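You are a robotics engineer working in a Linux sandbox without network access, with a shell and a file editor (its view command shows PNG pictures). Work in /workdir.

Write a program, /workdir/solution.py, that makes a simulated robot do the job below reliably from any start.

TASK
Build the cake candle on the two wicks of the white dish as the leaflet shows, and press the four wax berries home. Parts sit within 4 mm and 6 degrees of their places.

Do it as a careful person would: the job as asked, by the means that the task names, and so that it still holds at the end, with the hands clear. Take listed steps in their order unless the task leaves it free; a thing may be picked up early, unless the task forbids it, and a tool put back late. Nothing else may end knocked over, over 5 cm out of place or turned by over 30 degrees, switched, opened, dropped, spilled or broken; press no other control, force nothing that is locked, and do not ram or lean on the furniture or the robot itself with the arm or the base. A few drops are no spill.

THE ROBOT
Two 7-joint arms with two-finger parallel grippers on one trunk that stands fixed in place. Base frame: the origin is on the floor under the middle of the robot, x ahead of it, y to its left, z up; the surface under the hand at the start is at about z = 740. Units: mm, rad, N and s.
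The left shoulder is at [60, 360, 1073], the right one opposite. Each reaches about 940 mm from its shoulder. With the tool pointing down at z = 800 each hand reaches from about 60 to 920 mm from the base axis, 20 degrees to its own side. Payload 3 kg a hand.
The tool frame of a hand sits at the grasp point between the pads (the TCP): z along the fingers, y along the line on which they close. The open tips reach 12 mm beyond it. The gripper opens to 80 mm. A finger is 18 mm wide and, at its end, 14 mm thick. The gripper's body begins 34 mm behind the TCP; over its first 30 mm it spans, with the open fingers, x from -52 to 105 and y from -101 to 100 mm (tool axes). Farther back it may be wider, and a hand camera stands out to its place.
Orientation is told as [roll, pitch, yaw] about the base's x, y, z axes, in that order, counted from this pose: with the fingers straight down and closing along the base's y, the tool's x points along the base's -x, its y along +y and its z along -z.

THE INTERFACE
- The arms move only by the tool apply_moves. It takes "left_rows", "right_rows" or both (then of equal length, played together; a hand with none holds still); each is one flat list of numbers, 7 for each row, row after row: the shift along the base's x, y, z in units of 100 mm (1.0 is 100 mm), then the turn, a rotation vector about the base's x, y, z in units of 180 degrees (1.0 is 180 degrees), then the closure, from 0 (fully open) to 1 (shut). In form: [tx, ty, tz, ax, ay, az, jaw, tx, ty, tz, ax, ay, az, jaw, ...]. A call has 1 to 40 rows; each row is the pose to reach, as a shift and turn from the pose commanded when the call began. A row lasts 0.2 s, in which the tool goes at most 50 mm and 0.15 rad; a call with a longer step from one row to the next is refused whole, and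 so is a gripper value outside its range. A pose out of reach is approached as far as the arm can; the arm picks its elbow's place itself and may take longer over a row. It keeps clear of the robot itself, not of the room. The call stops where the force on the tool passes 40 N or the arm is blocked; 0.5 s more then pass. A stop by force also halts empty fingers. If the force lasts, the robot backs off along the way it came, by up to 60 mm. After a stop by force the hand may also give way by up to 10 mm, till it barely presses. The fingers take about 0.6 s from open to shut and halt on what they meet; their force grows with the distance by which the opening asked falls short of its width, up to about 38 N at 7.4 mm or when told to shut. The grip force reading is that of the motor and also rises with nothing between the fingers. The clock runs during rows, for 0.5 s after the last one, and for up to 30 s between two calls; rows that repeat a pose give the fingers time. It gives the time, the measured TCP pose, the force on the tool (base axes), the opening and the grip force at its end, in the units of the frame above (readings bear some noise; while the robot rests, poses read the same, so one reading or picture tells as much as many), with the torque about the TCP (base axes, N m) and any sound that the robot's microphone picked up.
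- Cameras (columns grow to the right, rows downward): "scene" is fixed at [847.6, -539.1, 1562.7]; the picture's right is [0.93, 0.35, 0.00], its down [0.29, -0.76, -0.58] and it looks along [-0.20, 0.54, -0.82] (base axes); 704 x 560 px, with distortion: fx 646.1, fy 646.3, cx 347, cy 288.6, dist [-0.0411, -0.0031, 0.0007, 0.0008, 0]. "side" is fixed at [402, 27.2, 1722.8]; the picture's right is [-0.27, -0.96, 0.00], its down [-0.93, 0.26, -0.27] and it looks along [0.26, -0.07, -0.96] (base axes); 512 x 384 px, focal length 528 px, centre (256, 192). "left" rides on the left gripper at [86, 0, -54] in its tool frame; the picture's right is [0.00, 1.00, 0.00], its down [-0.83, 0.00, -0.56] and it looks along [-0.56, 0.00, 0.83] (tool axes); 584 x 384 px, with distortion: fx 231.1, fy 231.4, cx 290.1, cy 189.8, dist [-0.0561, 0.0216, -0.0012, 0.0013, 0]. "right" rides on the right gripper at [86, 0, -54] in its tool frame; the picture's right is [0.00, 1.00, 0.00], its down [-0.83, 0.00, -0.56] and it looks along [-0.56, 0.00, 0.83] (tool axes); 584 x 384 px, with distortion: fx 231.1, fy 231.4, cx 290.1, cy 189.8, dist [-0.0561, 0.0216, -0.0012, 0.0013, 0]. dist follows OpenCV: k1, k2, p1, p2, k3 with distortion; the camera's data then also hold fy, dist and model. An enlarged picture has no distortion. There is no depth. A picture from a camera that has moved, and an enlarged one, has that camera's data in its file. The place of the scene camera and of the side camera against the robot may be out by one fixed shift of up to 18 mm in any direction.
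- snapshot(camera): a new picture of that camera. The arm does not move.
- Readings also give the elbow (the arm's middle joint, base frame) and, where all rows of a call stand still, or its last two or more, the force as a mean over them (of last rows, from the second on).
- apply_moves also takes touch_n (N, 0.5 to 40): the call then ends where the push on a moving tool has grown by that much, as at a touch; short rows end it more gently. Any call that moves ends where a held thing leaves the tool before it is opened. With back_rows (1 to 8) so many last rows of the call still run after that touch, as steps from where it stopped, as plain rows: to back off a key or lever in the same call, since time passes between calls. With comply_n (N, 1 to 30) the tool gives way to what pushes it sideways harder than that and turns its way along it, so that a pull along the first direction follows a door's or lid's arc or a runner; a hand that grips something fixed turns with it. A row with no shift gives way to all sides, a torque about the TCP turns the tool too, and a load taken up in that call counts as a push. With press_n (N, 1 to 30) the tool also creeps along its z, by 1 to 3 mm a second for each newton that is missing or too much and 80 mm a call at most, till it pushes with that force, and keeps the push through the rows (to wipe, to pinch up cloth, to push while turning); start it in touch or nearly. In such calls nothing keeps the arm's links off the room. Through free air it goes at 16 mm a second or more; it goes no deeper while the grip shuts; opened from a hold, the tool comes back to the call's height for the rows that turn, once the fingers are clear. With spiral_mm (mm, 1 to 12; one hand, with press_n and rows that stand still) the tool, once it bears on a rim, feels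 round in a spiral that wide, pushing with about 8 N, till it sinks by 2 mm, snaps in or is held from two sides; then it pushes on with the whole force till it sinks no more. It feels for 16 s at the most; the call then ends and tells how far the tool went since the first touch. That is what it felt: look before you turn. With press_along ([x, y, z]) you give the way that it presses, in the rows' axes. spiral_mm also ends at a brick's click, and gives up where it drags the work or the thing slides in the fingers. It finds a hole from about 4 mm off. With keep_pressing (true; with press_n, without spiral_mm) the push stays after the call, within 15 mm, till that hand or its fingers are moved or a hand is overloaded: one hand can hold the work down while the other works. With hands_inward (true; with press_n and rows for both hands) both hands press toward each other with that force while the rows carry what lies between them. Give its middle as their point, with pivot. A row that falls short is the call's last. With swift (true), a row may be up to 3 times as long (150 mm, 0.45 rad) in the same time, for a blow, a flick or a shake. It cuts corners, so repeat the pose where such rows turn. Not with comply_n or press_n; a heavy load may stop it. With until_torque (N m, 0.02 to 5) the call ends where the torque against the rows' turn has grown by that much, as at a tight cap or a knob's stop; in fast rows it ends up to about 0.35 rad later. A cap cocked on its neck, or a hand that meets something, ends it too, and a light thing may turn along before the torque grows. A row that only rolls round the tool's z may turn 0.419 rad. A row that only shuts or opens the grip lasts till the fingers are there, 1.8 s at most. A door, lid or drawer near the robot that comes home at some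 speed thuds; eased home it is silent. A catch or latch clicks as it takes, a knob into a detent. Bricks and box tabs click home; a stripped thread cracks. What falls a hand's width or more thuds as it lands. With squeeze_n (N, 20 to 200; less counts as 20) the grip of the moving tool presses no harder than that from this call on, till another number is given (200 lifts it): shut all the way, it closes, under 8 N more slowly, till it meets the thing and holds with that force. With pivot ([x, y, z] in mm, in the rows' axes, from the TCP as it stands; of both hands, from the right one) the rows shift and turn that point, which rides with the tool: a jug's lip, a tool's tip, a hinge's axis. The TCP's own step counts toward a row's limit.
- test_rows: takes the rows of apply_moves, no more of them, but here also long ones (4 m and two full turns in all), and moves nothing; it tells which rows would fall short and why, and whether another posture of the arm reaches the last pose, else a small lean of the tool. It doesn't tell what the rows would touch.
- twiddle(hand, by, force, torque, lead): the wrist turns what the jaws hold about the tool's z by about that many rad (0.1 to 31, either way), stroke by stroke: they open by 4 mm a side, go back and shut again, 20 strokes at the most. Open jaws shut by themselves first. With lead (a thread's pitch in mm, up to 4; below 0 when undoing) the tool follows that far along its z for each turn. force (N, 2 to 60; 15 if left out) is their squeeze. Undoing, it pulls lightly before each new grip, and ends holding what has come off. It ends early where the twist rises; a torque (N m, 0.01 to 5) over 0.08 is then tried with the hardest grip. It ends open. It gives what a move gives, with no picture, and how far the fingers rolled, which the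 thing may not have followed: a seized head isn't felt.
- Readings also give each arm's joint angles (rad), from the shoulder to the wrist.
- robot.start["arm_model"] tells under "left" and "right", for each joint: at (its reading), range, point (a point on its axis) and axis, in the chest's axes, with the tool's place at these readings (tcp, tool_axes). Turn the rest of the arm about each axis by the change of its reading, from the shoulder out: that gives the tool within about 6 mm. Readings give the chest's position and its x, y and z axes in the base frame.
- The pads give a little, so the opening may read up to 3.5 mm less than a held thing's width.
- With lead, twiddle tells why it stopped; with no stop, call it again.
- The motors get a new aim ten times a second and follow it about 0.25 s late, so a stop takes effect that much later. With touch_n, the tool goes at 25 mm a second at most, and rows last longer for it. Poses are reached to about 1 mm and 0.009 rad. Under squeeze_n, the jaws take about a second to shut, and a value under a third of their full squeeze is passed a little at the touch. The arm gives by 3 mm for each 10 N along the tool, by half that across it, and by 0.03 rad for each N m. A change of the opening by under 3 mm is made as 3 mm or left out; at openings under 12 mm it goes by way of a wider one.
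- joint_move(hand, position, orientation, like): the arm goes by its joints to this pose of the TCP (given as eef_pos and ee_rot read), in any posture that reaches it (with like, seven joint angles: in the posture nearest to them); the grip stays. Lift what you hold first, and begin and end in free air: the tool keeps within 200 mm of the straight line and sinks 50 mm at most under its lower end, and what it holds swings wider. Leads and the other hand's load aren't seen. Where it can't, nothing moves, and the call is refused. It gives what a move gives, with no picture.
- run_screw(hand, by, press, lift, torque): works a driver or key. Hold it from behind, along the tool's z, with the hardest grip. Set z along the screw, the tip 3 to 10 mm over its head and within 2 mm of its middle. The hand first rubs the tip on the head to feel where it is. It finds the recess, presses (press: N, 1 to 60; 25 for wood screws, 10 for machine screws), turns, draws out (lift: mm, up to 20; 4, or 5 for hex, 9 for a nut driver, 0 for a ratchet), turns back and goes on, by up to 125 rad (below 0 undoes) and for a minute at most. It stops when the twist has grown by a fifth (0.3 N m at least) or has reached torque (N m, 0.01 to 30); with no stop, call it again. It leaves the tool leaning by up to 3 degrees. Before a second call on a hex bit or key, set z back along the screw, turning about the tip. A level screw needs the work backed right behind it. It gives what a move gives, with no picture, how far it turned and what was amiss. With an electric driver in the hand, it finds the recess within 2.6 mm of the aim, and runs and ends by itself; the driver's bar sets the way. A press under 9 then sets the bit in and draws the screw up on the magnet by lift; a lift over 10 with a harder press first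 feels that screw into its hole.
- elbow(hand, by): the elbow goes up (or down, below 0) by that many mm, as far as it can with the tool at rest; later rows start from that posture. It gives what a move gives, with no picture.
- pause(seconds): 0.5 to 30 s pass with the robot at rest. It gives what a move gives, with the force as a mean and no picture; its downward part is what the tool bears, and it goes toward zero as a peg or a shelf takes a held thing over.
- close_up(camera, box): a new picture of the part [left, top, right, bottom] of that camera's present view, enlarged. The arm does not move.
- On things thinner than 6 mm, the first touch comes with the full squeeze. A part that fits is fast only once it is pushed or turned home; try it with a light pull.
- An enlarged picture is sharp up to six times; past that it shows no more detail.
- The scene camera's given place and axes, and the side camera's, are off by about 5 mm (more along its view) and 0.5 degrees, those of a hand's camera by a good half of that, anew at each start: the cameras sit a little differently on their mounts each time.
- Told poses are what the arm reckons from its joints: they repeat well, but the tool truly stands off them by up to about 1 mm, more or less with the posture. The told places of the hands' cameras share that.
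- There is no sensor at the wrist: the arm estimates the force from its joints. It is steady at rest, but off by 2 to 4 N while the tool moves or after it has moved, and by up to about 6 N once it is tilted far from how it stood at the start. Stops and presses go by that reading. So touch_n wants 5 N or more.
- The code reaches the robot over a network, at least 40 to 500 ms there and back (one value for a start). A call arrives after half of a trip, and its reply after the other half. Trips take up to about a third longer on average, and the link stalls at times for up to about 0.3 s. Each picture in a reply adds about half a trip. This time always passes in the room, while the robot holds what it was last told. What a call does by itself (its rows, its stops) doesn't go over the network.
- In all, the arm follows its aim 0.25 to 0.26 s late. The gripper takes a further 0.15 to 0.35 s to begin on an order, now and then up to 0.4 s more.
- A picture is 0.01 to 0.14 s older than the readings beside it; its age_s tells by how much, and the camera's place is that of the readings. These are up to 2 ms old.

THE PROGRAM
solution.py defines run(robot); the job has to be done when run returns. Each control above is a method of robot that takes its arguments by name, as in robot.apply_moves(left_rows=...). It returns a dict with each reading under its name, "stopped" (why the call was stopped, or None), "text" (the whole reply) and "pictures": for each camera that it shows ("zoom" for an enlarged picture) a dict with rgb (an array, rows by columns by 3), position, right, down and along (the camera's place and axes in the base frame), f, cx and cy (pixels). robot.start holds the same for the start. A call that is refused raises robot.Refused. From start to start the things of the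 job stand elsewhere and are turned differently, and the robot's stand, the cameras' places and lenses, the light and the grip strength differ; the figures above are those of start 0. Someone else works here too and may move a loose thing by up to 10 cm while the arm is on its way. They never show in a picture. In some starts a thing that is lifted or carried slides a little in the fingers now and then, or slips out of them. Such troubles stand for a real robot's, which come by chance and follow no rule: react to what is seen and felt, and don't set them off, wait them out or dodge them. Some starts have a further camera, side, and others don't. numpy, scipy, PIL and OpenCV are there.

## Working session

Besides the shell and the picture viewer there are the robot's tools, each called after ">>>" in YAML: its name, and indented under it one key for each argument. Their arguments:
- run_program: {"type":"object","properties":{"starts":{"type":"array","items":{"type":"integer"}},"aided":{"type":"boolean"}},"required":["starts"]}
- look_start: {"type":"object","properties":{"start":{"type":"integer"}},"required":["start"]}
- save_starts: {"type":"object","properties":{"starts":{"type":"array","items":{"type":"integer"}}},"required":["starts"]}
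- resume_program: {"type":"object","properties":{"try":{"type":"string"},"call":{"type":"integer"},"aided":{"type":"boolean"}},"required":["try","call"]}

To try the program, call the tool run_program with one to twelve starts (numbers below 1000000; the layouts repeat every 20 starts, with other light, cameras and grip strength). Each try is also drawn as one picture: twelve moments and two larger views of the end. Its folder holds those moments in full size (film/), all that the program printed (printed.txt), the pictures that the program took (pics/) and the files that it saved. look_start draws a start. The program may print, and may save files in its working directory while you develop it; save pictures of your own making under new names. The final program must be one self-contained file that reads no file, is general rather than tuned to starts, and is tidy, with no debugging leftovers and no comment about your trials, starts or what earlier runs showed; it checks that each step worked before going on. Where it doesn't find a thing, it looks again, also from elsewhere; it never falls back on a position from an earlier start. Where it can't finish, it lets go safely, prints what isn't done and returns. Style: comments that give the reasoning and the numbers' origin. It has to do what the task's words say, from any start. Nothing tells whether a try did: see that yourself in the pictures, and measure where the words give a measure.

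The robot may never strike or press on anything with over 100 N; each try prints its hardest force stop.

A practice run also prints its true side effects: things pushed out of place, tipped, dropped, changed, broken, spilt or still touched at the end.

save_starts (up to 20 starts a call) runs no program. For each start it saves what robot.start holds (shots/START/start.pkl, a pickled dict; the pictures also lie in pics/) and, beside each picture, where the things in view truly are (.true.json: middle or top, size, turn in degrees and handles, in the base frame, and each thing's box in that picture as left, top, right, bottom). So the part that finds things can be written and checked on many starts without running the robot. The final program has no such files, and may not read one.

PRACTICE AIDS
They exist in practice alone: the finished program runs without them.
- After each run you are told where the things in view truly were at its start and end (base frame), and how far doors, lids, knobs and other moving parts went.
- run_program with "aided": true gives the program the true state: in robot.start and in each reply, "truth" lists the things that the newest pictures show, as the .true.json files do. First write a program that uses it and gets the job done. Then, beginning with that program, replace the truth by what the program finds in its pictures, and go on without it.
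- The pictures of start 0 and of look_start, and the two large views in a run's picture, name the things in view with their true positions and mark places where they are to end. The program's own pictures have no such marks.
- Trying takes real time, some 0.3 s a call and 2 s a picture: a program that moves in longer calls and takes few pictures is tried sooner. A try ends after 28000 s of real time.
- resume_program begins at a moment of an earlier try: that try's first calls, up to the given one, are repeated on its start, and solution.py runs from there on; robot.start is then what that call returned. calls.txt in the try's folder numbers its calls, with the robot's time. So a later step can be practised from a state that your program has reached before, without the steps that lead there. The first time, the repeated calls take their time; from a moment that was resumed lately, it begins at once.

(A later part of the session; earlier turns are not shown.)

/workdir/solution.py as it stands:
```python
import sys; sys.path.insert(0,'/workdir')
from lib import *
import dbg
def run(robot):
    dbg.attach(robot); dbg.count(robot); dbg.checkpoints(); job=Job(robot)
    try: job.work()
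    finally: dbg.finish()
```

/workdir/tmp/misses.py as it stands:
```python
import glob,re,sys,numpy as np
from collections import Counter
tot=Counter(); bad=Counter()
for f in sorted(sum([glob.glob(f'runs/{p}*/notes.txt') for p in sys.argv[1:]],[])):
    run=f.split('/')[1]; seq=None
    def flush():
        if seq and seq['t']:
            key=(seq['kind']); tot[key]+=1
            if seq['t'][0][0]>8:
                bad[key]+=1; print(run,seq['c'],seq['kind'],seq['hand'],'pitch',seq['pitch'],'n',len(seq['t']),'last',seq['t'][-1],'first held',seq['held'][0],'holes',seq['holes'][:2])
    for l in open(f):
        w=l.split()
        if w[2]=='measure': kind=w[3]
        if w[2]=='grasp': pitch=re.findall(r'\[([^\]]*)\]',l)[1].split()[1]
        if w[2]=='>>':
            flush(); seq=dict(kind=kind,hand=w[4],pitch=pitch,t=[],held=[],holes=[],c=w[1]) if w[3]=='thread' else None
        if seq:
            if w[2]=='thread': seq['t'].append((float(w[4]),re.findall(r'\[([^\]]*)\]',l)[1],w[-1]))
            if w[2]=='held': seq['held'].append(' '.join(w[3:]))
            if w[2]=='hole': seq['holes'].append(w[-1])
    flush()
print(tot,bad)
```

>>> run_program:
  starts: [174,176,179,166,178,183]

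```text
start 174: the program ran to its end; ended at 1087 s after 714 calls; force stops 0; side effects: none; picture: runs/075_start174/film.png
truly, at the start (base frame, mm): wicked cake dish middle [635.0, 35.0, 787.0], turned -90.0 degrees; brown wax sponge middle [693.0, 227.0, 747.0], turned 153.0 degrees; wax cream layer middle [762.0, -189.0, 745.0], turned -136.0 degrees; pink wax sponge middle [566.0, -127.0, 747.0], turned 101.0 degrees; wax cream layer middle [537.0, 163.0, 745.0], turned -1.0 degrees; yellow wax sponge middle [530.0, 253.0, 747.0], turned -15.0 degrees; green wax icing middle [498.0, 18.0, 746.0], turned 162.0 degrees; wax strawberry middle [548.0, 94.0, 750.0], turned -143.0 degrees; wax blackberry middle [742.0, -89.0, 749.0], turned -29.0 degrees; wax blackberry middle [833.0, -99.0, 749.0], turned -127.0 degrees; wax strawberry middle [790.0, 45.0, 750.0], turned 7.0 degrees; red tape gun middle [603.0, 376.0, 769.0], turned 0.0 degrees; unwicked tin middle [620.0, -358.0, 753.0], turned -90.0 degrees; unwicked tin middle [712.0, -358.0, 753.0], turned -90.0 degrees; unwicked tin middle [620.0, -450.0, 753.0], turned -90.0 degrees; cake candle leaflet middle [926.0, 120.0, 873.0], turned -93.0 degrees
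truly, at the end (base frame, mm): wicked cake dish middle [635.0, 35.0, 787.0], turned -90.0 degrees; brown wax sponge middle [634.0, 35.0, 756.0], turned 90.0 degrees; wax cream layer middle [635.0, 35.0, 792.0], turned -91.0 degrees; pink wax sponge middle [635.0, 36.0, 780.0], turned 90.0 degrees; wax cream layer middle [635.0, 34.0, 768.0], turned 90.0 degrees; yellow wax sponge middle [635.0, 36.0, 804.0], turned 89.0 degrees; green wax icing middle [635.0, 34.0, 816.0], turned -91.0 degrees; wax strawberry middle [634.0, -14.0, 829.0], turned -137.0 degrees; wax blackberry middle [635.0, 21.0, 827.0], turned -90.0 degrees; wax blackberry middle [635.0, 47.0, 827.0], turned 73.0 degrees; wax strawberry middle [636.0, 82.0, 829.0], turned -105.0 degrees; unwicked tin middle [620.0, -450.0, 753.0], turned -90.0 degrees; red tape gun middle [603.0, 376.0, 769.0], turned 0.0 degrees; unwicked tin middle [620.0, -358.0, 753.0], turned -90.0 degrees; unwicked tin middle [712.0, -450.0, 753.0], turned -90.0 degrees; brown carton left top flap middle [650.0, 745.0, 748.0], turned to 0.0 degrees (shut 90.0, open 0.0)
truly, parts that move: brown carton back bottom flap turns from 90 (shut) to 0 (open) degrees: 0 at the start, 0 to 0 on the way, 0 at the end; brown carton right bottom flap turns from 90 (shut) to 0 (open) degrees: -0 at the start, -0 to -0 on the way, -0 at the end; brown carton back wall turns from 90 (shut) to 0 (open) degrees: 178 at the start, 178 to 178 on the way, 178 at the end; brown carton right wall turns from 90 (shut) to 0 (open) degrees: 2 at the start, 2 to 2 on the way, 2 at the end; brown carton front bottom flap turns from 90 (shut) to 0 (open) degrees: 0 at the start, 0 to 0 on the way, 0 at the end; brown carton right top flap turns from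 90 (shut) to 0 (open) degrees: -0 at the start, -0 to -0 on the way, -0 at the end; brown carton left top flap turns from 90 (shut) to 0 (open) degrees: 0 at the start, 0 to 0 on the way, 0 at the end
Starting afresh: there is no room to take the blackberry.
The cake candle is built and its berries are home.

start 176: the program ran to its end; ended at 1307 s after 922 calls; force stops 0; side effects: none; picture: runs/075_start176/film.png
truly, at the start (base frame, mm): wicked cake dish middle [459.0, 60.0, 787.0], turned 175.0 degrees; brown wax sponge middle [611.0, 216.0, 747.0], turned -168.0 degrees; wax cream layer middle [502.0, -65.0, 745.0], turned -16.0 degrees; pink wax sponge middle [434.0, -171.0, 747.0], turned 177.0 degrees; wax cream layer middle [431.0, 157.0, 745.0], turned -4.0 degrees; yellow wax sponge middle [440.0, 261.0, 747.0], turned 4.0 degrees; green wax icing middle [638.0, -155.0, 746.0], turned 172.0 degrees; wax strawberry middle [584.0, 91.0, 750.0], turned 47.0 degrees; wax blackberry middle [766.0, -39.0, 749.0], turned -86.0 degrees; wax blackberry middle [534.0, -99.0, 759.0], turned 102.0 degrees; wax strawberry middle [627.0, -72.0, 750.0], turned 84.0 degrees; unwicked tin middle [570.0, -358.0, 753.0], turned -90.0 degrees; unwicked tin middle [662.0, -358.0, 753.0], turned -90.0 degrees; unwicked tin middle [570.0, -450.0, 753.0], turned -90.0 degrees; unwicked tin middle [662.0, -450.0, 753.0], turned -90.0 degrees; wick bar middle [767.0, -338.0, 745.0], turned 0.0 degrees
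truly, at the end (base frame, mm): wicked cake dish middle [459.0, 61.0, 787.0], turned 174.0 degrees; brown wax sponge middle [459.0, 60.0, 756.0], turned 175.0 degrees; wax cream layer middle [459.0, 61.0, 792.0], turned -6.0 degrees; pink wax sponge middle [460.0, 60.0, 780.0], turned 174.0 degrees; wax cream layer middle [459.0, 62.0, 768.0], turned 175.0 degrees; yellow wax sponge middle [460.0, 60.0, 804.0], turned -5.0 degrees; green wax icing middle [460.0, 60.0, 816.0], turned 174.0 degrees; wax strawberry middle [508.0, 55.0, 829.0], turned -51.0 degrees; wax blackberry middle [447.0, 62.0, 827.0], turned 10.0 degrees; wax blackberry middle [473.0, 59.0, 827.0], turned -21.0 degrees; wax strawberry middle [412.0, 65.0, 829.0], turned -51.0 degrees; brown carton back bottom flap middle [436.0, 585.0, 750.0], turned to 0.0 degrees (shut 90.0, open 0.0); brown carton right bottom flap middle [440.0, 555.0, 744.0], turned to -0.0 degrees (shut 90.0, open 0.0); brown carton back wall middle [520.0, 585.0, 750.0], turned to 178.0 degrees (shut 90.0, open 0.0); unwicked tin middle [570.0, -450.0, 753.0], turned -90.0 degrees; brown carton back top flap middle [604.0, 585.0, 750.0], turned to 0.0 degrees (shut 90.0, open 0.0)
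truly, parts that move: brown carton back bottom flap turns from 90 (shut) to 0 (open) degrees: 0 at the start, 0 to 0 on the way, 0 at the end; brown carton right bottom flap turns from 90 (shut) to 0 (open) degrees: -0 at the start, -0 to -0 on the way, -0 at the end; brown carton back wall turns from 90 (shut) to 0 (open) degrees: 178 at the start, 178 to 178 on the way, 178 at the end; brown carton right wall turns from 90 (shut) to 0 (open) degrees: 2 at the start, 2 to 2 on the way, 2 at the end; brown carton right top flap turns from 90 (shut) to 0 (open) degrees: -0 at the start, -0 to -0 on the way, -0 at the end; brown carton back top flap turns from 90 (shut) to 0 (open) degrees: 0 at the start, 0 to 0 on the way, 0 at the end
Starting afresh: the right hand fell short by 5 mm and 0.00 rad (stopped in row 3 (right hand): the held thing left the tool; the commanded pose is now the measured one).
Starting afresh: the yellow does not sit in the hand as it did.
Starting afresh: the left hand fell short by 81 mm and 0.68 rad (stopped in row 8 (left hand): the held thing left the tool; the commanded pose is now the measured one).
The cake candle is built and its berries are home.

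start 179: the program ran to its end; ended at 892 s after 629 calls; force stops 0; side effects: none; picture: runs/075_start179/film.png
truly, at the start (base frame, mm): wicked cake dish middle [646.0, 8.0, 787.0], turned -100.0 degrees; brown wax sponge middle [674.0, 182.0, 747.0], turned -40.0 degrees; wax cream layer middle [499.0, -162.0, 745.0], turned 1.0 degrees; pink wax sponge middle [558.0, -236.0, 747.0], turned -175.0 degrees; wax cream layer middle [497.0, -6.0, 745.0], turned -134.0 degrees; yellow wax sponge middle [530.0, 171.0, 747.0], turned 19.0 degrees; green wax icing middle [692.0, -193.0, 746.0], turned -113.0 degrees; wax strawberry middle [793.0, 108.0, 750.0], turned 90.0 degrees; wax blackberry middle [458.0, 87.0, 749.0], turned 72.0 degrees; wax blackberry middle [473.0, -99.0, 749.0], turned -99.0 degrees; wax strawberry middle [411.0, 149.0, 750.0], turned 158.0 degrees; red tape gun middle [603.0, 326.0, 769.0], turned 0.0 degrees; unwicked tin middle [620.0, -408.0, 753.0], turned -90.0 degrees; unwicked tin middle [712.0, -408.0, 753.0], turned -90.0 degrees; unwicked tin middle [620.0, -500.0, 753.0], turned -90.0 degrees; unwicked tin middle [712.0, -500.0, 753.0], turned -90.0 degrees
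truly, at the end (base frame, mm): wicked cake dish middle [646.0, 8.0, 787.0], turned -100.0 degrees; brown wax sponge middle [646.0, 8.0, 756.0], turned -100.0 degrees; wax cream layer middle [647.0, 8.0, 792.0], turned -99.0 degrees; pink wax sponge middle [647.0, 8.0, 780.0], turned 78.0 degrees; wax cream layer middle [646.0, 8.0, 768.0], turned -100.0 degrees; yellow wax sponge middle [647.0, 8.0, 804.0], turned 80.0 degrees; green wax icing middle [647.0, 7.0, 816.0], turned -99.0 degrees; wax strawberry middle [639.0, -40.0, 829.0], turned -134.0 degrees; wax blackberry middle [649.0, 20.0, 827.0], turned 78.0 degrees; wax blackberry middle [645.0, -6.0, 827.0], turned -99.0 degrees; wax strawberry middle [655.0, 55.0, 829.0], turned -127.0 degrees; brown carton back bottom flap middle [486.0, 535.0, 750.0], turned to 0.0 degrees (shut 90.0, open 0.0); brown carton back wall middle [570.0, 535.0, 750.0], turned to 178.0 degrees (shut 90.0, open 0.0); unwicked tin middle [620.0, -500.0, 753.0], turned -90.0 degrees; unwicked tin middle [620.0, -408.0, 753.0], turned -90.0 degrees; brown carton left top flap middle [650.0, 695.0, 748.0], turned to 0.0 degrees (shut 90.0, open 0.0)
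truly, parts that move: brown carton right top flap turns from 90 (shut) to 0 (open) degrees: -0 at the start, -0 to -0 on the way, -0 at the end; brown carton back bottom flap turns from 90 (shut) to 0 (open) degrees: 0 at the start, 0 to 0 on the way, 0 at the end; brown carton right bottom flap turns from 90 (shut) to 0 (open) degrees: -0 at the start, -0 to -0 on the way, -0 at the end; brown carton back wall turns from 90 (shut) to 0 (open) degrees: 178 at the start, 178 to 178 on the way, 178 at the end; brown carton right wall turns from 90 (shut) to 0 (open) degrees: 2 at the start, 2 to 2 on the way, 2 at the end; brown carton front bottom flap turns from 90 (shut) to 0 (open) degrees: 0 at the start, 0 to 0 on the way, 0 at the end; brown carton left top flap turns from 90 (shut) to 0 (open) degrees: 0 at the start, 0 to 0 on the way, 0 at the end
The cake candle is built and its berries are home.

start 166: the program ran to its end; ended at 1498 s after 1000 calls; force stops 0; side effects: none; picture: runs/075_start166/film.png
truly, at the start (base frame, mm): wicked cake dish middle [610.0, 115.0, 787.0], turned -90.0 degrees; brown wax sponge middle [642.0, 257.0, 747.0], turned -2.0 degrees; wax cream layer middle [430.0, -45.0, 745.0], turned 102.0 degrees; pink wax sponge middle [456.0, -165.0, 747.0], turned -165.0 degrees; wax cream layer middle [469.0, 126.0, 745.0], turned -1.0 degrees; yellow wax sponge middle [478.0, 249.0, 747.0], turned -17.0 degrees; green wax icing middle [625.0, -186.0, 746.0], turned -86.0 degrees; wax strawberry middle [762.0, -50.0, 750.0], turned 58.0 degrees; wax blackberry middle [426.0, 64.0, 749.0], turned 128.0 degrees; wax blackberry middle [763.0, -138.0, 749.0], turned 104.0 degrees; wax strawberry middle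 [542.0, -25.0, 750.0], turned -64.0 degrees; red tape gun middle [553.0, 376.0, 769.0], turned 0.0 degrees; unwicked tin middle [662.0, -358.0, 753.0], turned -90.0 degrees; unwicked tin middle [570.0, -358.0, 753.0], turned -90.0 degrees; wick bar middle [767.0, -338.0, 745.0], turned 0.0 degrees; berry block middle [690.0, 35.0, 748.0], turned -90.0 degrees
truly, at the end (base frame, mm): wicked cake dish middle [610.0, 115.0, 787.0], turned -90.0 degrees; brown wax sponge middle [609.0, 114.0, 756.0], turned -89.0 degrees; wax cream layer middle [610.0, 116.0, 792.0], turned 91.0 degrees; pink wax sponge middle [610.0, 114.0, 780.0], turned 91.0 degrees; wax cream layer middle [610.0, 115.0, 768.0], turned 90.0 degrees; yellow wax sponge middle [610.0, 115.0, 804.0], turned 91.0 degrees; green wax icing middle [610.0, 116.0, 816.0], turned -89.0 degrees; wax strawberry middle [609.0, 164.0, 829.0], turned -150.0 degrees; wax blackberry middle [610.0, 103.0, 827.0], turned 91.0 degrees; wax blackberry middle [610.0, 129.0, 827.0], turned 107.0 degrees; wax strawberry middle [610.0, 68.0, 829.0], turned 59.0 degrees; brown carton back bottom flap middle [436.0, 585.0, 750.0], turned to 0.0 degrees (shut 90.0, open 0.0); brown carton right bottom flap middle [440.0, 555.0, 744.0], turned to -0.0 degrees (shut 90.0, open 0.0); brown carton back wall middle [520.0, 585.0, 750.0], turned to 178.0 degrees (shut 90.0, open 0.0); brown carton right wall middle [520.0, 555.0, 744.0], turned to 2.0 degrees (shut 90.0, open 0.0); unwicked tin middle [570.0, -450.0, 753.0], turned -90.0 degrees
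truly, parts that move: brown carton back bottom flap turns from 90 (shut) to 0 (open) degrees: 0 at the start, 0 to 0 on the way, 0 at the end; brown carton right bottom flap turns from 90 (shut) to 0 (open) degrees: -0 at the start, -0 to -0 on the way, -0 at the end; brown carton back wall turns from 90 (shut) to 0 (open) degrees: 178 at the start, 178 to 178 on the way, 178 at the end; brown carton right wall turns from 90 (shut) to 0 (open) degrees: 2 at the start, 2 to 2 on the way, 2 at the end; brown carton right top flap turns from 90 (shut) to 0 (open) degrees: -0 at the start, -0 to -0 on the way, -0 at the end; brown carton back top flap turns from 90 (shut) to 0 (open) degrees: 0 at the start, 0 to 0 on the way, 0 at the end
Starting afresh: the right hand fell short by 1 mm and 0.01 rad (stopped in row 3 (right hand): the held thing left the tool; the commanded pose is now the measured one).
Starting afresh: the yellow does not sit in the hand as it did.
Starting afresh: the left hand fell short by 0 mm and 0.00 rad (stopped in row 3 (left hand): the held thing left the tool; the commanded pose is now the measured one).
Starting afresh: the right hand fell short by 139 mm and 0.04 rad (stopped in row 5 (right hand): the held thing left the tool; the commanded pose is now the measured one).
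Starting afresh: the right hand fell short by 227 mm and 2.12 rad (stopped in row 9 (right hand): the held thing left the tool; the commanded pose is now the measured one).
Starting afresh: the right hand has no free way.
Starting afresh: the strawberry slipped out of the right hand.
The cake candle is built and its berries are home.

start 178: the program ran to its end; ended at 1039 s after 738 calls; force stops 0; side effects: none; picture: runs/075_start178/film.png
truly, at the start (base frame, mm): wicked cake dish middle [589.0, 58.0, 787.0], turned -92.0 degrees; brown wax sponge middle [693.0, 204.0, 747.0], turned 80.0 degrees; wax cream layer middle [466.0, -95.0, 745.0], turned -7.0 degrees; pink wax sponge middle [461.0, -207.0, 747.0], turned -104.0 degrees; wax cream layer middle [498.0, 203.0, 745.0], turned -5.0 degrees; yellow wax sponge middle [423.0, 82.0, 747.0], turned 106.0 degrees; green wax icing middle [694.0, -161.0, 746.0], turned -57.0 degrees; wax strawberry middle [395.0, -80.0, 750.0], turned -176.0 degrees; wax blackberry middle [583.0, -78.0, 749.0], turned 159.0 degrees; wax blackberry middle [492.0, 115.0, 749.0], turned 106.0 degrees; wax strawberry middle [768.0, -21.0, 750.0], turned 20.0 degrees; unwicked tin middle [570.0, -358.0, 753.0], turned -90.0 degrees; red tape gun middle [553.0, 376.0, 769.0], turned 0.0 degrees; unwicked tin middle [662.0, -358.0, 753.0], turned -90.0 degrees; unwicked tin middle [570.0, -450.0, 753.0], turned -90.0 degrees; unwicked tin middle [662.0, -450.0, 753.0], turned -90.0 degrees
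truly, at the end (base frame, mm): wicked cake dish middle [589.0, 58.0, 787.0], turned -92.0 degrees; brown wax sponge middle [589.0, 58.0, 756.0], turned 88.0 degrees; wax cream layer middle [590.0, 58.0, 792.0], turned 88.0 degrees; pink wax sponge middle [589.0, 57.0, 780.0], turned -92.0 degrees; wax cream layer middle [589.0, 59.0, 768.0], turned 88.0 degrees; yellow wax sponge middle [589.0, 58.0, 804.0], turned 87.0 degrees; green wax icing middle [590.0, 58.0, 816.0], turned -92.0 degrees; wax strawberry middle [592.0, 106.0, 829.0], turned -76.0 degrees; wax blackberry middle [590.0, 71.0, 827.0], turned 106.0 degrees; wax blackberry middle [589.0, 45.0, 827.0], turned 88.0 degrees; wax strawberry middle [588.0, 10.0, 829.0], turned -125.0 degrees; brown carton back bottom flap middle [436.0, 585.0, 750.0], turned to 0.0 degrees (shut 90.0, open 0.0); brown carton back wall middle [520.0, 585.0, 750.0], turned to 178.0 degrees (shut 90.0, open 0.0); unwicked tin middle [570.0, -450.0, 753.0], turned -90.0 degrees; brown carton back top flap middle [604.0, 585.0, 750.0], turned to 0.0 degrees (shut 90.0, open 0.0); red tape gun middle [553.0, 376.0, 769.0], turned 0.0 degrees
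truly, parts that move: brown carton back bottom flap turns from 90 (shut) to 0 (open) degrees: 0 at the start, 0 to 0 on the way, 0 at the end; brown carton right bottom flap turns from 90 (shut) to 0 (open) degrees: -0 at the start, -0 to -0 on the way, -0 at the end; brown carton back wall turns from 90 (shut) to 0 (open) degrees: 178 at the start, 178 to 178 on the way, 178 at the end; brown carton right wall turns from 90 (shut) to 0 (open) degrees: 2 at the start, 2 to 2 on the way, 2 at the end; brown carton back top flap turns from 90 (shut) to 0 (open) degrees: 0 at the start, 0 to 0 on the way, 0 at the end; brown carton right top flap turns from 90 (shut) to 0 (open) degrees: -0 at the start, -0 to -0 on the way, -0 at the end
Starting afresh: the left hand fell short by 0 mm and 0.01 rad (stopped in row 14 (left hand): the held thing left the tool; the commanded pose is now the measured one).
Starting afresh: the yellow is not where it was.
The cake candle is built and its berries are home.

start 183: the program ran to its end; ended at 1003 s after 659 calls; force stops 0; side effects: none; picture: runs/075_start183/film.png
truly, at the start (base frame, mm): wicked cake dish middle [604.0, 75.0, 787.0], turned -92.0 degrees; brown wax sponge middle [690.0, 266.0, 747.0], turned -77.0 degrees; wax cream layer middle [465.0, -36.0, 745.0], turned -3.0 degrees; pink wax sponge middle [445.0, -122.0, 747.0], turned -1.0 degrees; wax cream layer middle [476.0, 171.0, 745.0], turned 132.0 degrees; yellow wax sponge middle [430.0, 303.0, 747.0], turned 1.0 degrees; green wax icing middle [652.0, -76.0, 746.0], turned 172.0 degrees; wax strawberry middle [472.0, 233.0, 750.0], turned 77.0 degrees; wax blackberry middle [506.0, 28.0, 749.0], turned 179.0 degrees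; wax blackberry middle [403.0, 39.0, 749.0], turned 131.0 degrees; wax strawberry middle [773.0, 74.0, 750.0], turned -12.0 degrees; red tape gun middle [554.0, 425.0, 769.0], turned 0.0 degrees; unwicked tin middle [570.0, -308.0, 753.0], turned -90.0 degrees; berry block middle [690.0, 85.0, 748.0], turned -90.0 degrees; unwicked tin middle [662.0, -308.0, 753.0], turned -90.0 degrees; unwicked tin middle [570.0, -400.0, 753.0], turned -90.0 degrees
truly, at the end (base frame, mm): wicked cake dish middle [604.0, 75.0, 787.0], turned -92.0 degrees; brown wax sponge middle [604.0, 75.0, 756.0], turned -92.0 degrees; wax cream layer middle [604.0, 75.0, 792.0], turned -92.0 degrees; pink wax sponge middle [604.0, 76.0, 780.0], turned 88.0 degrees; wax cream layer middle [605.0, 75.0, 768.0], turned 88.0 degrees; yellow wax sponge middle [604.0, 74.0, 804.0], turned 87.0 degrees; green wax icing middle [604.0, 75.0, 816.0], turned 87.0 degrees; wax strawberry middle [606.0, 123.0, 829.0], turned 41.0 degrees; wax blackberry middle [604.0, 62.0, 827.0], turned 87.0 degrees; wax blackberry middle [605.0, 88.0, 827.0], turned 83.0 degrees; wax strawberry middle [602.0, 27.0, 829.0], turned -106.0 degrees; brown carton back bottom flap middle [436.0, 635.0, 750.0], turned to 0.0 degrees (shut 90.0, open 0.0); brown carton right wall middle [520.0, 605.0, 744.0], turned to 2.0 degrees (shut 90.0, open 0.0); brown carton back wall middle [520.0, 635.0, 750.0], turned to 178.0 degrees (shut 90.0, open 0.0); red tape gun middle [554.0, 425.0, 769.0], turned 0.0 degrees; brown carton back top flap middle [604.0, 635.0, 750.0], turned to 0.0 degrees (shut 90.0, open 0.0)
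truly, parts that move: brown carton right bottom flap turns from 90 (shut) to 0 (open) degrees: -0 at the start, -0 to -0 on the way, -0 at the end; brown carton back bottom flap turns from 90 (shut) to 0 (open) degrees: 0 at the start, 0 to 0 on the way, 0 at the end; brown carton right wall turns from 90 (shut) to 0 (open) degrees: 2 at the start, 2 to 2 on the way, 2 at the end; brown carton back wall turns from 90 (shut) to 0 (open) degrees: 178 at the start, 178 to 178 on the way, 178 at the end; brown carton right top flap turns from 90 (shut) to 0 (open) degrees: -0 at the start, -0 to -0 on the way, -0 at the end; brown carton back top flap turns from 90 (shut) to 0 (open) degrees: 0 at the start, 0 to 0 on the way, 0 at the end
Starting afresh: the pink is not where it was.
The cake candle is built and its berries are home.
```

```bash
cd /workdir; ls; cat final.sh; cat build.sh; wc -l src/*.py; ls runs | tail -30
```

```text
__pycache__
build.sh
dbg.py
final.sh
geo.py
lib.py
pics
plib.py
res.sh
runs
shots
solution.py
src
start0
tmp
#!/bin/bash
# Builds the self-contained solution.py: the sources less their note(...) lines.
cd /workdir; ./build.sh
{ grep -v -E '^\s*note\(' lib.py; printf '\n\ndef run(robot):\n    Job(robot).work()\n'; } > tmp/final.py
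python -m py_compile tmp/final.py && cp tmp/final.py solution.py; grep -n 'note(' solution.py; wc -l solution.py
#!/bin/bash
cd /workdir; cat src/[a-z]_*.py > lib.py
   161 src/a_base.py
   121 src/b_view.py
   237 src/c_hand.py
   212 src/d_fit.py
   269 src/e_find.py
   154 src/f_scene.py
   772 src/g_job.py
  1926 total
071_start144
071_start145
071_start146
071_start147
071_start148
071_start149
071_start150
071_start151
071_start152
071_start153
071_start154
071_start155
072_start241
073_start150
074_start156
074_start157
074_start158
074_start159
074_start160
074_start161
074_start162
074_start163
074_start167
074_start170
075_start166
075_start174
075_start176
075_start178
075_start179
075_start183
```

```bash
cd /workdir; timeout 200 python tmp/misses.py 075 2>&1 | tail -40; grep -n -B6 -A12 "does not sit" runs/075_start176/notes.txt | head -90
```

```text
075_start176 c108 cream right pitch -12.0 n 13 last (-0.39, '2.51 -1.45', '0') first held [2.20 0.05 -0.70] [0.08 0.54 0.19] 0.89 holes ['23.6', '25.9']
Counter({'cream': 11, 'brown': 6, 'pink': 6, 'yellow': 6, 'green': 6}) Counter({'cream': 1})
153-49 c301 >> add_layer
154-50 c306 measure yellow [440.1 261.0 740.1] [0.70 0.00] 0.00 1.00
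155-50 c306 grasp right 2.06 False [398.2 258.1 757.3] [0.00 -24.0 0.00] [11.9 2.64]
156-50 c310 shut 49.8 27.9
157-50 c311 >> thread right
158-51 c316 held [-1.81 0.08 -1.00] [-0.14 -9.39 -0.12] 0.46
159:51 c316 TROUBLE the yellow does not sit in the hand as it did
160-51 c332 untwist right [-0.01 -0.40 -0.41 2.51 -0.19 1.00 -0.30] None
161-61 c354 leaflet 807.0 -0.01 66.0
162-61 c354 slab dish 1.26 [459.0 60.0]
163-61 c354 slab yellow 1.44 [510.0 -120.0]
164-61 c354 slab green 1.42 [639.0 -156.0]
165-61 c354 layer yellow 1 [509.2 -120.2 739.2] [-0.00 1.00 -0.01] [-0.02 0.01 1.00] 1.00 True
166-61 c354 layer green 1 [637.9 -154.9 740.5] [-0.99 0.14 -0.01] [-0.01 0.01 1.00] 0.99 True
167-61 c354 face yellow 0.00
168-61 c354 >> add_layer
169-62 c359 measure yellow [509.5 -119.9 740.0] [0.42 0.01] 0.00 1.00
170-62 c359 grasp left 0.15 False [509.5 -119.9 754.5] [0.00 0.00 0.00] [21.9 2.54]
171-62 c364 shut 49.8 28.0
```

```bash
cd /workdir; cat src/a_base.py src/b_view.py src/c_hand.py
```

```text
"""Builds the cake candle: six wax layers on the dish's two wicks, then four berries.

Plan
  1. Both hand cameras survey the table; the same pictures calibrate their mounts.
  2. Each layer is taken across its width, measured in the hand and lowered over the wicks.
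  3. The berries lie on their sides. A hand takes one across its body, stands it on the other
     hand's fingers, takes it again from the tip, sets the peg in its socket and presses it home.
Every step is checked by sight or feel. When one did not work, the table is surveyed afresh and the
job goes on from what shows. A part that lies awkwardly is first slid, laid flat or turned over.

Units are mm, N and rad (degrees where a name or comment says so). A pose is a 4 x 4 matrix.
"""
from collections import Counter
from contextlib import suppress
from dataclasses import dataclass
from functools import cache, cached_property
from itertools import combinations, islice, product

import cv2
import numpy as np
from scipy import ndimage
from scipy.optimize import least_squares
from scipy.spatial import KDTree
from scipy.spatial.transform import Rotation

# ---------------------------------------------------------------------------------------------
# The parts. Sizes were measured in enlarged pictures from several sides.
# ---------------------------------------------------------------------------------------------
TABLE = 740.0
ORDER = ("brown", "cream", "pink", "cream", "yellow", "green")    # the leaflet's steps 2 to 7
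THICKNESS = {"brown": 14.0, "cream": 10.0, "pink": 14.0, "yellow": 14.0, "green": 11.0}
LAYER = (120.0, 50.0)
DISH = (162.0, 88.0)
DISH_TOP = 9.0
WICKS = (-30.0, 30.0)                  # along the dish; the layers' holes lie alike
WICK_TOP = 95.0
BLOCK = (172.0, 34.0, 16.0)            # the wooden berry block, only ever an obstacle here
BLOCK_PITCH = 44.0                     # from one of its four holes to the next
LEAFLET = (420.0, 193.0, 265.0)        # wide, deep and high
# The leaflet's step 8, with each socket's place along the icing.
SOCKETS = ((-13.0, "blackberry"), (13.0, "blackberry"), (-48.0, "strawberry"), (48.0, "strawberry"))
# A berry's radius along its axis, from the middle of its thick part (0) toward the tip.
BASE = -8.0                            # its flat base, from which the peg sticks out
PEG_END = BASE - 8.8
PEG = [(PEG_END, 1.8), (PEG_END + 1, 2.7), (BASE + 1, 2.7)]
PROFILE = {
    "blackberry": [(BASE, 7.2), (-5.5, 8.6), (-0.7, 9.2), (4, 8.6), (8.5, 6.4), (11.7, 2.0)],
    "strawberry": [(BASE, 7.3), (-4.7, 10.1), (-1, 10.25), (3, 9.8), (7, 7.9), (12.5, 4.9), (14.3, 3.2), (15, 1.0)],
}

# Colours as (log R/G, log B/G, log G), less those of the table's wood in the same picture:
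# that takes out the colour cast and the exposure. Each is a middle and a half range.
COLOUR = {
    "brown": ((0.19, 0.29, -0.80), (0.14, 0.21, 0.60)),
    "pink": ((0.27, 0.60, -0.15), (0.14, 0.16, 0.60)),
    "yellow": ((-0.02, -0.36, 0.10), (0.12, 0.21, 0.55)),
    "green": ((-0.43, 0.20, 0.15), (0.12, 0.11, 0.60)),
    "white": ((-0.18, 0.45, 0.35), (0.10, 0.15, 0.50)),
    "wood": ((0.01, 0.05, -0.20), (0.10, 0.24, 0.75)),
    "pad": ((-0.18, 0.40, -1.55), (0.22, 0.30, 0.85)),       # the black finger pads
    "mat": ((-0.35, 0.38, -0.15), (0.09, 0.11, 0.50)),     # the green table next to the wooden one
}
WOOD_HUE = np.array([0.17, -0.51])     # the wood's own log R/G and log B/G in white light

HANDS = ("left", "right")
UP = np.array([0.0, 0.0, 1.0])
inv = np.linalg.inv
norm = np.linalg.norm


class Trouble(Exception):
    """A step did not work out; it may be tried again."""


class Missing(Trouble):
    """A part does not show in the survey."""


class NoRoom(Trouble):
    """No hand can get at a part where it lies."""


# ---------------------------------------------------------------------------------------------
# Geometry
# ---------------------------------------------------------------------------------------------
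def unit(v):
    v = np.asarray(v, float)
    return v / np.maximum(norm(v, axis=-1, keepdims=True), 1e-9)


def across(v, axis):
    """The direction of v's part at right angles to the unit vector axis."""
    return unit(v - axis * np.dot(v, axis))


def wrap(angle, period=2 * np.pi):
    return (angle + period / 2) % period - period / 2


def frame(position=(0, 0, 0), turn=(0, 0, 0)):
    pose = np.eye(4)
    pose[:3, :3] = cv2.Rodrigues(np.array(turn, float))[0]
    pose[:3, 3] = position
    return pose


def flat(x, y, z, yaw):
    return frame((x, y, z), (0, 0, yaw))


def axes(position, x, z):
    """The pose with this z axis whose x axis comes closest to x."""
    z = unit(z)
    x = across(np.asarray(x, float), z)
    pose = frame(position)
    pose[:3, :3] = np.c_[x, np.cross(z, x), z]
    return pose


def put(pose, points):
    return np.asarray(points, float) @ pose[:3, :3].T + pose[:3, 3]


def raised(pose, by):
    return frame((0, 0, by)) @ pose


def at_least(pose, z):
    return raised(pose, max(0.0, z - pose[2, 3]))


def yaw_of(pose):
    return np.arctan2(pose[1, 0], pose[0, 0])


def turn_of(pose):
    return Rotation.from_matrix(pose[:3, :3]).as_rotvec()


def gap(a, b):
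    """Distance and angle between two poses."""
    return norm(a[:3, 3] - b[:3, 3]), norm(turn_of(inv(a) @ b))


DOWN = np.diag([-1.0, 1.0, -1.0, 1.0])


def aim(position, yaw=0.0, pitch=0.0, roll=0.0):
    """A tool pose, in degrees from straight down. A positive pitch raises the camera's side."""
    yaw, pitch, roll = np.radians([yaw, pitch, roll])
    return flat(*position, yaw) @ frame(turn=(0, pitch, 0)) @ frame(turn=(roll, 0, 0)) @ DOWN


def yaw_and_lean(pose):
    """Splits a tool's orientation into a yaw and a lean (a rotation vector) that turns with it."""
    axis = np.cross(-UP, pose[:3, 2])
    lean = unit(axis) * np.arctan2(norm(axis), -pose[2, 2])
    yaw = yaw_of(frame(turn=-lean) @ pose @ DOWN)
    return yaw, put(flat(0, 0, 0, -yaw), lean)


# ---------------------------------------------------------------------------------------------
# Pictures
# ---------------------------------------------------------------------------------------------
def camera_pose(picture):
    return axes(picture["position"], picture["right"], picture["along"])


class View:
    """One picture of a hand's camera, with the pose and the opening that the hand had.

    The camera is placed by the hand's reading, not by its own told place: the two part by up to
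    2 mm with the posture, and the hand moves by the former. Solids before the view are not looked at.
    """

    def __init__(self, hand, picture, before=()):
        self.hand, self.before = hand, list(before)
        self.opening = hand.opening
        self.tool = hand.pose
        self.tools = {each: each.pose for each in hand.body.hands}
        self.focal = np.array([picture["f"], picture.get("fy", picture["f"])])
        self.centre = np.array([picture["cx"], picture["cy"]])
        self.dist = np.array(picture.get("dist", np.zeros(5)), float)
        self.rgb = picture["rgb"]
        self.image = cv2.GaussianBlur(self.rgb.astype(np.float32), (0, 0), 0.8)
        self.size = np.array(self.rgb.shape[1::-1])

    @property
    def pose(self):
        return self.tool @ self.hand.mount

    @property
    def eye(self):
        return self.pose[:3, 3]

    def pixels(self, points, pose=None):
        """Where points of the base frame show; those behind the camera land far outside."""
        local = put(inv(self.pose if pose is None else pose), points)
        xy = np.clip(local[..., :2] / np.maximum(local[..., 2:], 1e-3), -3, 3)
        if self.dist.any():
            k1, k2, p1, p2, _ = self.dist
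            x, y = xy[..., 0], xy[..., 1]
            r2 = np.minimum(x * x + y * y, 3.0)      # the polynomial only holds within the picture
            gain = 1 + k1 * r2 + k2 * r2 * r2
            xy = np.stack([x * gain + 2 * p1 * x * y + p2 * (r2 + 2 * x * x),
                           y * gain + p1 * (r2 + 2 * y * y) + 2 * p2 * x * y], -1)
        return xy * self.focal + self.centre

    def shows(self, points):
        pixels = self.pixels(points)
        return np.all((pixels > 0) & (pixels < self.size), -1)

    def rays(self, pixels):
        xy = (np.asarray(pixels, float).reshape(-1, 1, 2) - self.centre) / self.focal
        xy = cv2.undistortPoints(xy, np.eye(3), self.dist)[:, 0]
        return unit(np.c_[xy, np.ones(len(xy))]) @ self.pose[:3, :3].T

    def on_plane(self, pixels, z):
        rays = self.rays(pixels)
        return self.eye + rays * (z - self.eye[2]) / np.minimum(rays[:, 2:], -1e-3)

    def scale(self, points):
        """Pixels per mm at these points."""
        return self.focal[0] / np.maximum(put(inv(self.pose), points)[..., 2], 1.0)

    def sample(self, pixels, image=None):
        image = self.image if image is None else image
        grid = np.asarray(pixels, np.float32).reshape(len(pixels), -1, 2)
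        values = cv2.remap(image, grid, None, cv2.INTER_LINEAR)
        return values.reshape(np.shape(pixels)[:-1] + image.shape[2:])

    def covered(self, solids):
        """The mask of the picture that these convex solids (each a set of points) hide."""
        mask = np.zeros(self.size[::-1], np.uint8)
        for points in solids:
            hull = cv2.convexHull(np.round(self.pixels(points)).astype(np.int32))
            cv2.fillConvexPoly(mask, hull, 1)
        return mask

    def clear(self, solids=(), margin=1.0):
        """The mask of what is hidden neither by the hand itself nor by these solids."""
        own = [put(self.tool, corners(box, margin)) for box in hand_boxes(self.opening)[:7]]      # fingers and palm
        mask = 1 - self.covered(own + self.before + list(solids))
        mask[[0, 1, -2, -1]] = mask[:, [0, 1, -2, -1]] = 0
        return mask

    def logs(self):
        """Log R/G, log B/G and log G of each pixel. The 3 calms the grain in the dark."""
        red, green, blue = np.moveaxis(np.log(self.image + 3), 2, 0)
        return np.dstack([red - green, blue - green, green])

    def wood(self):
        """The wood's colour in this picture: the median of the pixels that have about its hue."""
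        logs = self.logs()[::3, ::3].reshape(-1, 3)
        woody = np.all(np.abs(logs[:, :2] - self.hand.wood[:2]) < (0.12, 0.22), 1)
        return np.median(logs[woody], 0) if woody.mean() > 0.05 else self.hand.wood

    @cached_property
    def colours(self):
        """Each pixel's colour in the terms of COLOUR."""
        return self.logs() - np.r_[self.hand.wood[:2], self.wood()[2]].astype(np.float32)

    def mask(self, kind):
        """The pixels that have the colour of this kind of thing."""
        if kind in PROFILE:            # berries are dark in green and lean to magenta, like nothing near them
            red, blue = self.colours[..., 0] + WOOD_HUE[0], self.colours[..., 1] + WOOD_HUE[1]
            # Near sure pixels the test is milder: blur mixes a thin peg with what lies behind it, and
            # a strawberry's rim mirrors the table over some 3 mm.
            if kind == "strawberry":
                sure, maybe = (red > 0.65) & (blue > -0.35), (red > 0.55) & (blue < red - 0.55)
                near = self.focal[0] / 45
            else:
                sure = (red + blue > 0.33) & (blue > 0.08) & (red < 0.65) & (blue > red - 0.25)
                maybe = (red + blue > 0.03) & (blue > red - 0.38) & (red > 0.1) & (self.colours[..., 2] < -0.3)
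                near = 8
            return sure | (maybe & (cv2.dilate(sure.astype(np.uint8), np.ones((2 * int(near) + 1,) * 2)) > 0))
        middle, spread = COLOUR["white" if kind in ("cream", "dish") else kind]
        off = self.colours - middle
        off[..., :2][(self.image[..., ::2] > 250) & (off[..., :2] < 0)] = 0       # a burnt-out red or blue is truly stronger
        return np.all(np.abs(off) < spread, -1)


# ---------------------------------------------------------------------------------------------
# The hands
# ---------------------------------------------------------------------------------------------
FINGER_TIP = 12.0                      # beyond the TCP
FINGER_HALF = 9.0                      # half a finger's width
NO_LIMIT = {"squeeze_n": 200}          # under a limit the jaws creep and may end 3 mm off the opening asked


def hand_boxes(opening):
    """The hand as boxes (x, y and z ranges) in the tool frame, as the other hand's camera measured it."""
    finger = [((-9, 9), (0, 14.5), (-6, FINGER_TIP)), ((-10, 10), (6, 20), (-15, -6)), ((-11, 11), (8, 26), (-34, -15))]
    boxes = [(x, sorted(side * (opening / 2 + np.array(y))), z) for side in (1, -1) for x, y, z in finger]
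    return np.array(boxes + [
        ((-19, 19), (-101, 101), (-100, -34)),                                             # palm
        ((-28, 28), (-101, 101), (-104, -66)), ((-33, 33), (-50, 50), (-106, -58)),        # its thicker back
        ((-52, -29), (-17, 17), (-81, -44)),                                               # box on its back
        ((72, 105), (-14, 14), (-81, -47)), ((25, 90), (-14, 14), (-100, -72)),            # camera, stalk
        ((-45, 45), (-45, 45), (-240, -106)), ((-80, -40), (40, 80), (-140, -106))], float)    # wrist, knob


def corners(box, margin=0.0):
    return np.array(list(product(*(np.asarray(box) + (-margin, margin)))))


def around(point, radius):
    return point + corners([(-radius, radius)] * 3) * 0.75


class Hand:
    """One arm with its gripper and camera."""

    SHOULDER = np.array([60.0, 360.0, 1073.0])
    WRIST_RANGE = (-3.648, 2.077)      # of the last joint

    def __init__(self, body, name):
        self.body, self.name = body, name
        self.side = 1 if name == "left" else -1
        self.shoulder = self.SHOULDER * (1, self.side, 1)
        self.closure = 0.0
        self.load = None               # the Part that it holds, with its pose in the tool frame
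        picture = body.robot.start["pictures"][name]
        self.told_mount = inv(self.pose) @ camera_pose(picture)
        self.mount = self.told_mount
        self.wood = None
        self.first_angles = self.reading("joint angles")
        self.first_view = View(self, picture)

    def reading(self, key):
        return np.array(self.body.state[f"{self.name}_{key}"], float)

    @property
    def pose(self):
        roll, pitch, yaw = np.degrees(self.reading("ee_rot"))
        return aim(self.reading("eef_pos"), yaw, pitch, roll)

    @property
    def opening(self):
        return float(self.reading("gripper_width"))

    def posture(self, pose):
        """Spare reach, wrist bend and last joint angle at a pose, with the elbow up.

        From the arm's model: the wrist lies 207 behind the TCP and 88 aside; shoulder to elbow
        is 327 and elbow to wrist 393, and the forearm's axis is 0.21 rad steeper than that line.
        """
        z = pose[:3, 2]
        behind = pose[:3, 3] - 207 * z
        aside = across((self.shoulder - behind) * (1, 1, 0), z)
        for _ in range(4):
            line = behind + 88 * aside - self.shoulder
            length = norm(line)
            slope = np.arccos(np.clip((393 ** 2 + length ** 2 - 327 ** 2) / (2 * 393 * length), -1, 1)) + 0.21
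            forearm = unit(line) * np.cos(slope) - across(UP, unit(line)) * np.sin(slope)
            aside = unit(aside - 2 * across(forearm, z))
        middle = np.mean(self.WRIST_RANGE)
        last = self.side * np.arctan2(aside @ pose[:3, 1], aside @ pose[:3, 0])
        return 719 - length, np.arccos(forearm @ z), middle + wrap(last - middle)

    def strain(self, pose):
        """0 for an easy pose, about 1 at the arm's limits, infinite beyond them."""
        spare, bend, last = self.posture(pose)
        room = min(last - self.WRIST_RANGE[0], self.WRIST_RANGE[1] - last)
        if spare < 4 or room < 0.06 or bend < 0.1:
            return np.inf
        return max(0, 1 - spare / 40) + max(0, 1 - room / 0.5) + max(0, 1 - bend / 0.45)

    def full_yaw(self, pose, last):
        """The tool's yaw, counted on through full turns as the last joint's angle has it."""
        outward = pose[:2, 3] - self.shoulder[:2]
        expected = np.arctan2(outward[1], outward[0]) + self.side * last
        return expected + wrap(yaw_and_lean(pose)[0] - expected)

    def path(self, targets, step=40.0, turn=0.13):
        """Poses along straight lines through the targets, turning the way the wrist can."""
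        poses, start = [], self.pose
        yaw, lean = self.full_yaw(start, self.reading("joint angles")[6]), yaw_and_lean(start)[1]
        for end in targets:
            distance, angle = gap(start, end)
            new_yaw, new_lean = yaw_and_lean(end)
            new_yaw = yaw + wrap(new_yaw - yaw) if angle < 0.3 else self.full_yaw(end, self.posture(end)[2])
            count = int(max(distance / step, (abs(new_yaw - yaw) + norm(new_lean - lean)) / turn)) + 1
            for part in np.arange(1, count + 1) / count:
                position = start[:3, 3] + part * (end[:3, 3] - start[:3, 3])
                poses.append(flat(*position, yaw + part * (new_yaw - yaw)) @ frame(turn=lean + part * (new_lean - lean)) @ DOWN)
            start, yaw, lean = end, new_yaw, new_lean
        return poses

    def rows(self, poses):
        here, rows, last = self.pose, [], np.zeros(3)
        for pose in poses:
            turn = turn_of(pose @ inv(here))
            last = min(turn, turn - 2 * np.pi * unit(turn), key=lambda way: norm(way - last))    # on past half a turn
            rows += [*(pose[:3, 3] - here[:3, 3]) / 100, *last / np.pi, self.closure]
        return {f"{self.name}_rows": [float(value) for value in rows]}

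    def play(self, poses, **options):
        """Runs through the poses, under half a turn to a call; returns why it stopped, or None."""
        for first in range(0, len(poses), 22):
            stopped = self.body.call("apply_moves", **self.rows(poses[first:first + 22]), **options)
            if stopped:
                return stopped
        return None

    def can(self, *targets):
        """Whether the robot itself expects to get through these poses from where the hand is."""
        try:
            return "in reach" in self.body.robot.test_rows(**self.rows(self.path(targets, 150, 0.7)))["text"]
        except self.body.robot.Refused:
            return False

    def move(self, *targets, step=40.0, opening=None):
        """A move through free air, which has to arrive."""
        if opening is not None:
            self.closure = 1 - opening / 80
        poses = self.path(targets, step)
        stopped = self.play(poses, **({} if opening is None else NO_LIMIT))
        for _ in range(2):
            # The arm may stall where its wrist has to swing round, and a move out of a touch first unbends it.
            stalled = stopped and "blocked" in stopped and norm(self.reading("wrist_force")) < 10
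            if stalled or not stopped and gap(self.pose, targets[-1])[0] > 2.5:
                reached = np.argmin([np.dot(gap(self.pose, pose), (1, 300)) for pose in poses])
                stopped = self.play(self.path(poses[reached:], step))
        distance, angle = gap(self.pose, targets[-1])
        if stopped or distance > 4 or angle > 0.04:
            raise Trouble(f"the {self.name} hand fell short by {distance:.0f} mm and {angle:.2f} rad ({stopped})")

    def untwist(self):
        """Goes back to the start's posture. Left alone, the joints wander toward their limits."""
        if np.abs(self.reading("joint angles") - self.first_angles)[:5].max() > 0.8:
            with suppress(Trouble):
                self.body.call("joint_move", hand=self.name, position=self.reading("eef_pos").tolist(),
                               orientation=self.reading("ee_rot").tolist(), like=self.first_angles.tolist())
            note('untwist', self.name, self.reading("joint angles"), self.body.state["stopped"])

    def is_holding(self):
        """Jaws that lose what they hold shut to under 1 mm; a berry is the thinnest load."""
        return self.load is not None and self.opening > 12

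    def settle(self, target, within=0.5):
        """The joints stick and slip by about 1 mm, so a move is repeated till it ends close, above all sideways."""
        for attempt in range(7):
            miss = norm((self.pose[:3, 3] - target[:3, 3]) * (1, 1, 0.5))
            if miss < within + 0.04 * attempt and gap(self.pose, target)[1] < 0.01:
                return
            self.move(target, step=15)

    def feel(self, target, force=7.0, step=3.0):
        """Goes toward the target until it touches something; returns how far it stayed short.

        A stop takes effect 0.25 s late, so the last 8 mm, where a touch is expected, go slowly.
        """
        direction = unit(target[:3, 3] - self.pose[:3, 3])
        far = [pose for pose in self.path([target], step) if gap(pose, target)[0] > 8]
        near = [pose for pose in self.path([target], 1.5) if gap(pose, target)[0] <= 8]
        self.play(far + near, touch_n=force)
        return float((target[:3, 3] - self.pose[:3, 3]) @ direction)

    def open(self, opening):
        self.closure, self.load = 1 - opening / 80, None
        self.play([self.pose], **NO_LIMIT)
        self.body.call("pause", seconds=0.5)       # the fingers may begin that late

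    def shut(self, force):
        self.closure = 1.0
        self.play([self.pose], squeeze_n=force)
        self.body.call("pause", seconds=0.5)

    def finger_tips(self):
        return [put(self.pose, corners(box, 1)) for box in hand_boxes(self.opening)[[0, 3]]]

    def learn_wood(self, views):
        """The wood's colour as this camera shows it, whatever its cast: most of the table's middle is bare."""
        middle = np.array(list(product(range(420, 760, 5), range(-200, 200, 5), [TABLE])))
        self.wood = np.median(np.vstack([view.sample(view.pixels(middle[view.shows(middle)]), view.logs()) for view in views]), 0)
        for _ in range(2):
            self.wood = np.median([view.wood() for view in views], 0)

    def snapshot(self):
        return View(self, self.body.robot.snapshot(camera=self.name)["pictures"][self.name])

    def close_up(self, points, before=()):
        """An enlarged picture of the part of the view that holds these points, with solids before them."""
        whole = self.first_view
        pixels = whole.pixels(points, self.pose @ self.mount)
        middle, half = (pixels.max(0) + pixels.min(0)) / 2, np.maximum(np.ptp(pixels, axis=0) / 2 + 4, 32)
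        low, high = np.maximum(middle - half, 0), np.minimum(middle + half, whole.size)
        if np.any(high - low < 16):
            raise Trouble(f"the {self.name} camera does not face what it should look at")
        reply = self.body.robot.close_up(camera=self.name, box=[int(v) for v in (*low, *high)])
        return View(self, reply["pictures"]["zoom"], before)

    def facing(self, point, distance, yaw, pitch):
        """The tool pose whose camera has the point in the middle of its picture."""
        pose = aim((0, 0, 0), yaw, pitch)
        return frame(point - put(pose @ self.mount, (0, 0, distance))) @ pose


class Body:
    """The robot with its latest readings."""

    def __init__(self, robot):
        self.robot, self.state, self.hands = robot, robot.start, []
        self.hands = [Hand(self, name) for name in HANDS]
        self.snapped = False           # whether the microphone has heard a snap since this was last reset

    def call(self, control, **arguments):
        try:
            self.state = getattr(self.robot, control)(**arguments)
        except self.robot.Refused as refusal:
            raise Trouble(f"{control} was refused: {refusal}") from refusal
        self.snapped |= "snap" in str(self.state.get("heard"))
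        return self.state["stopped"]

    def other(self, hand):
        return self.hands[1 - self.hands.index(hand)]
```

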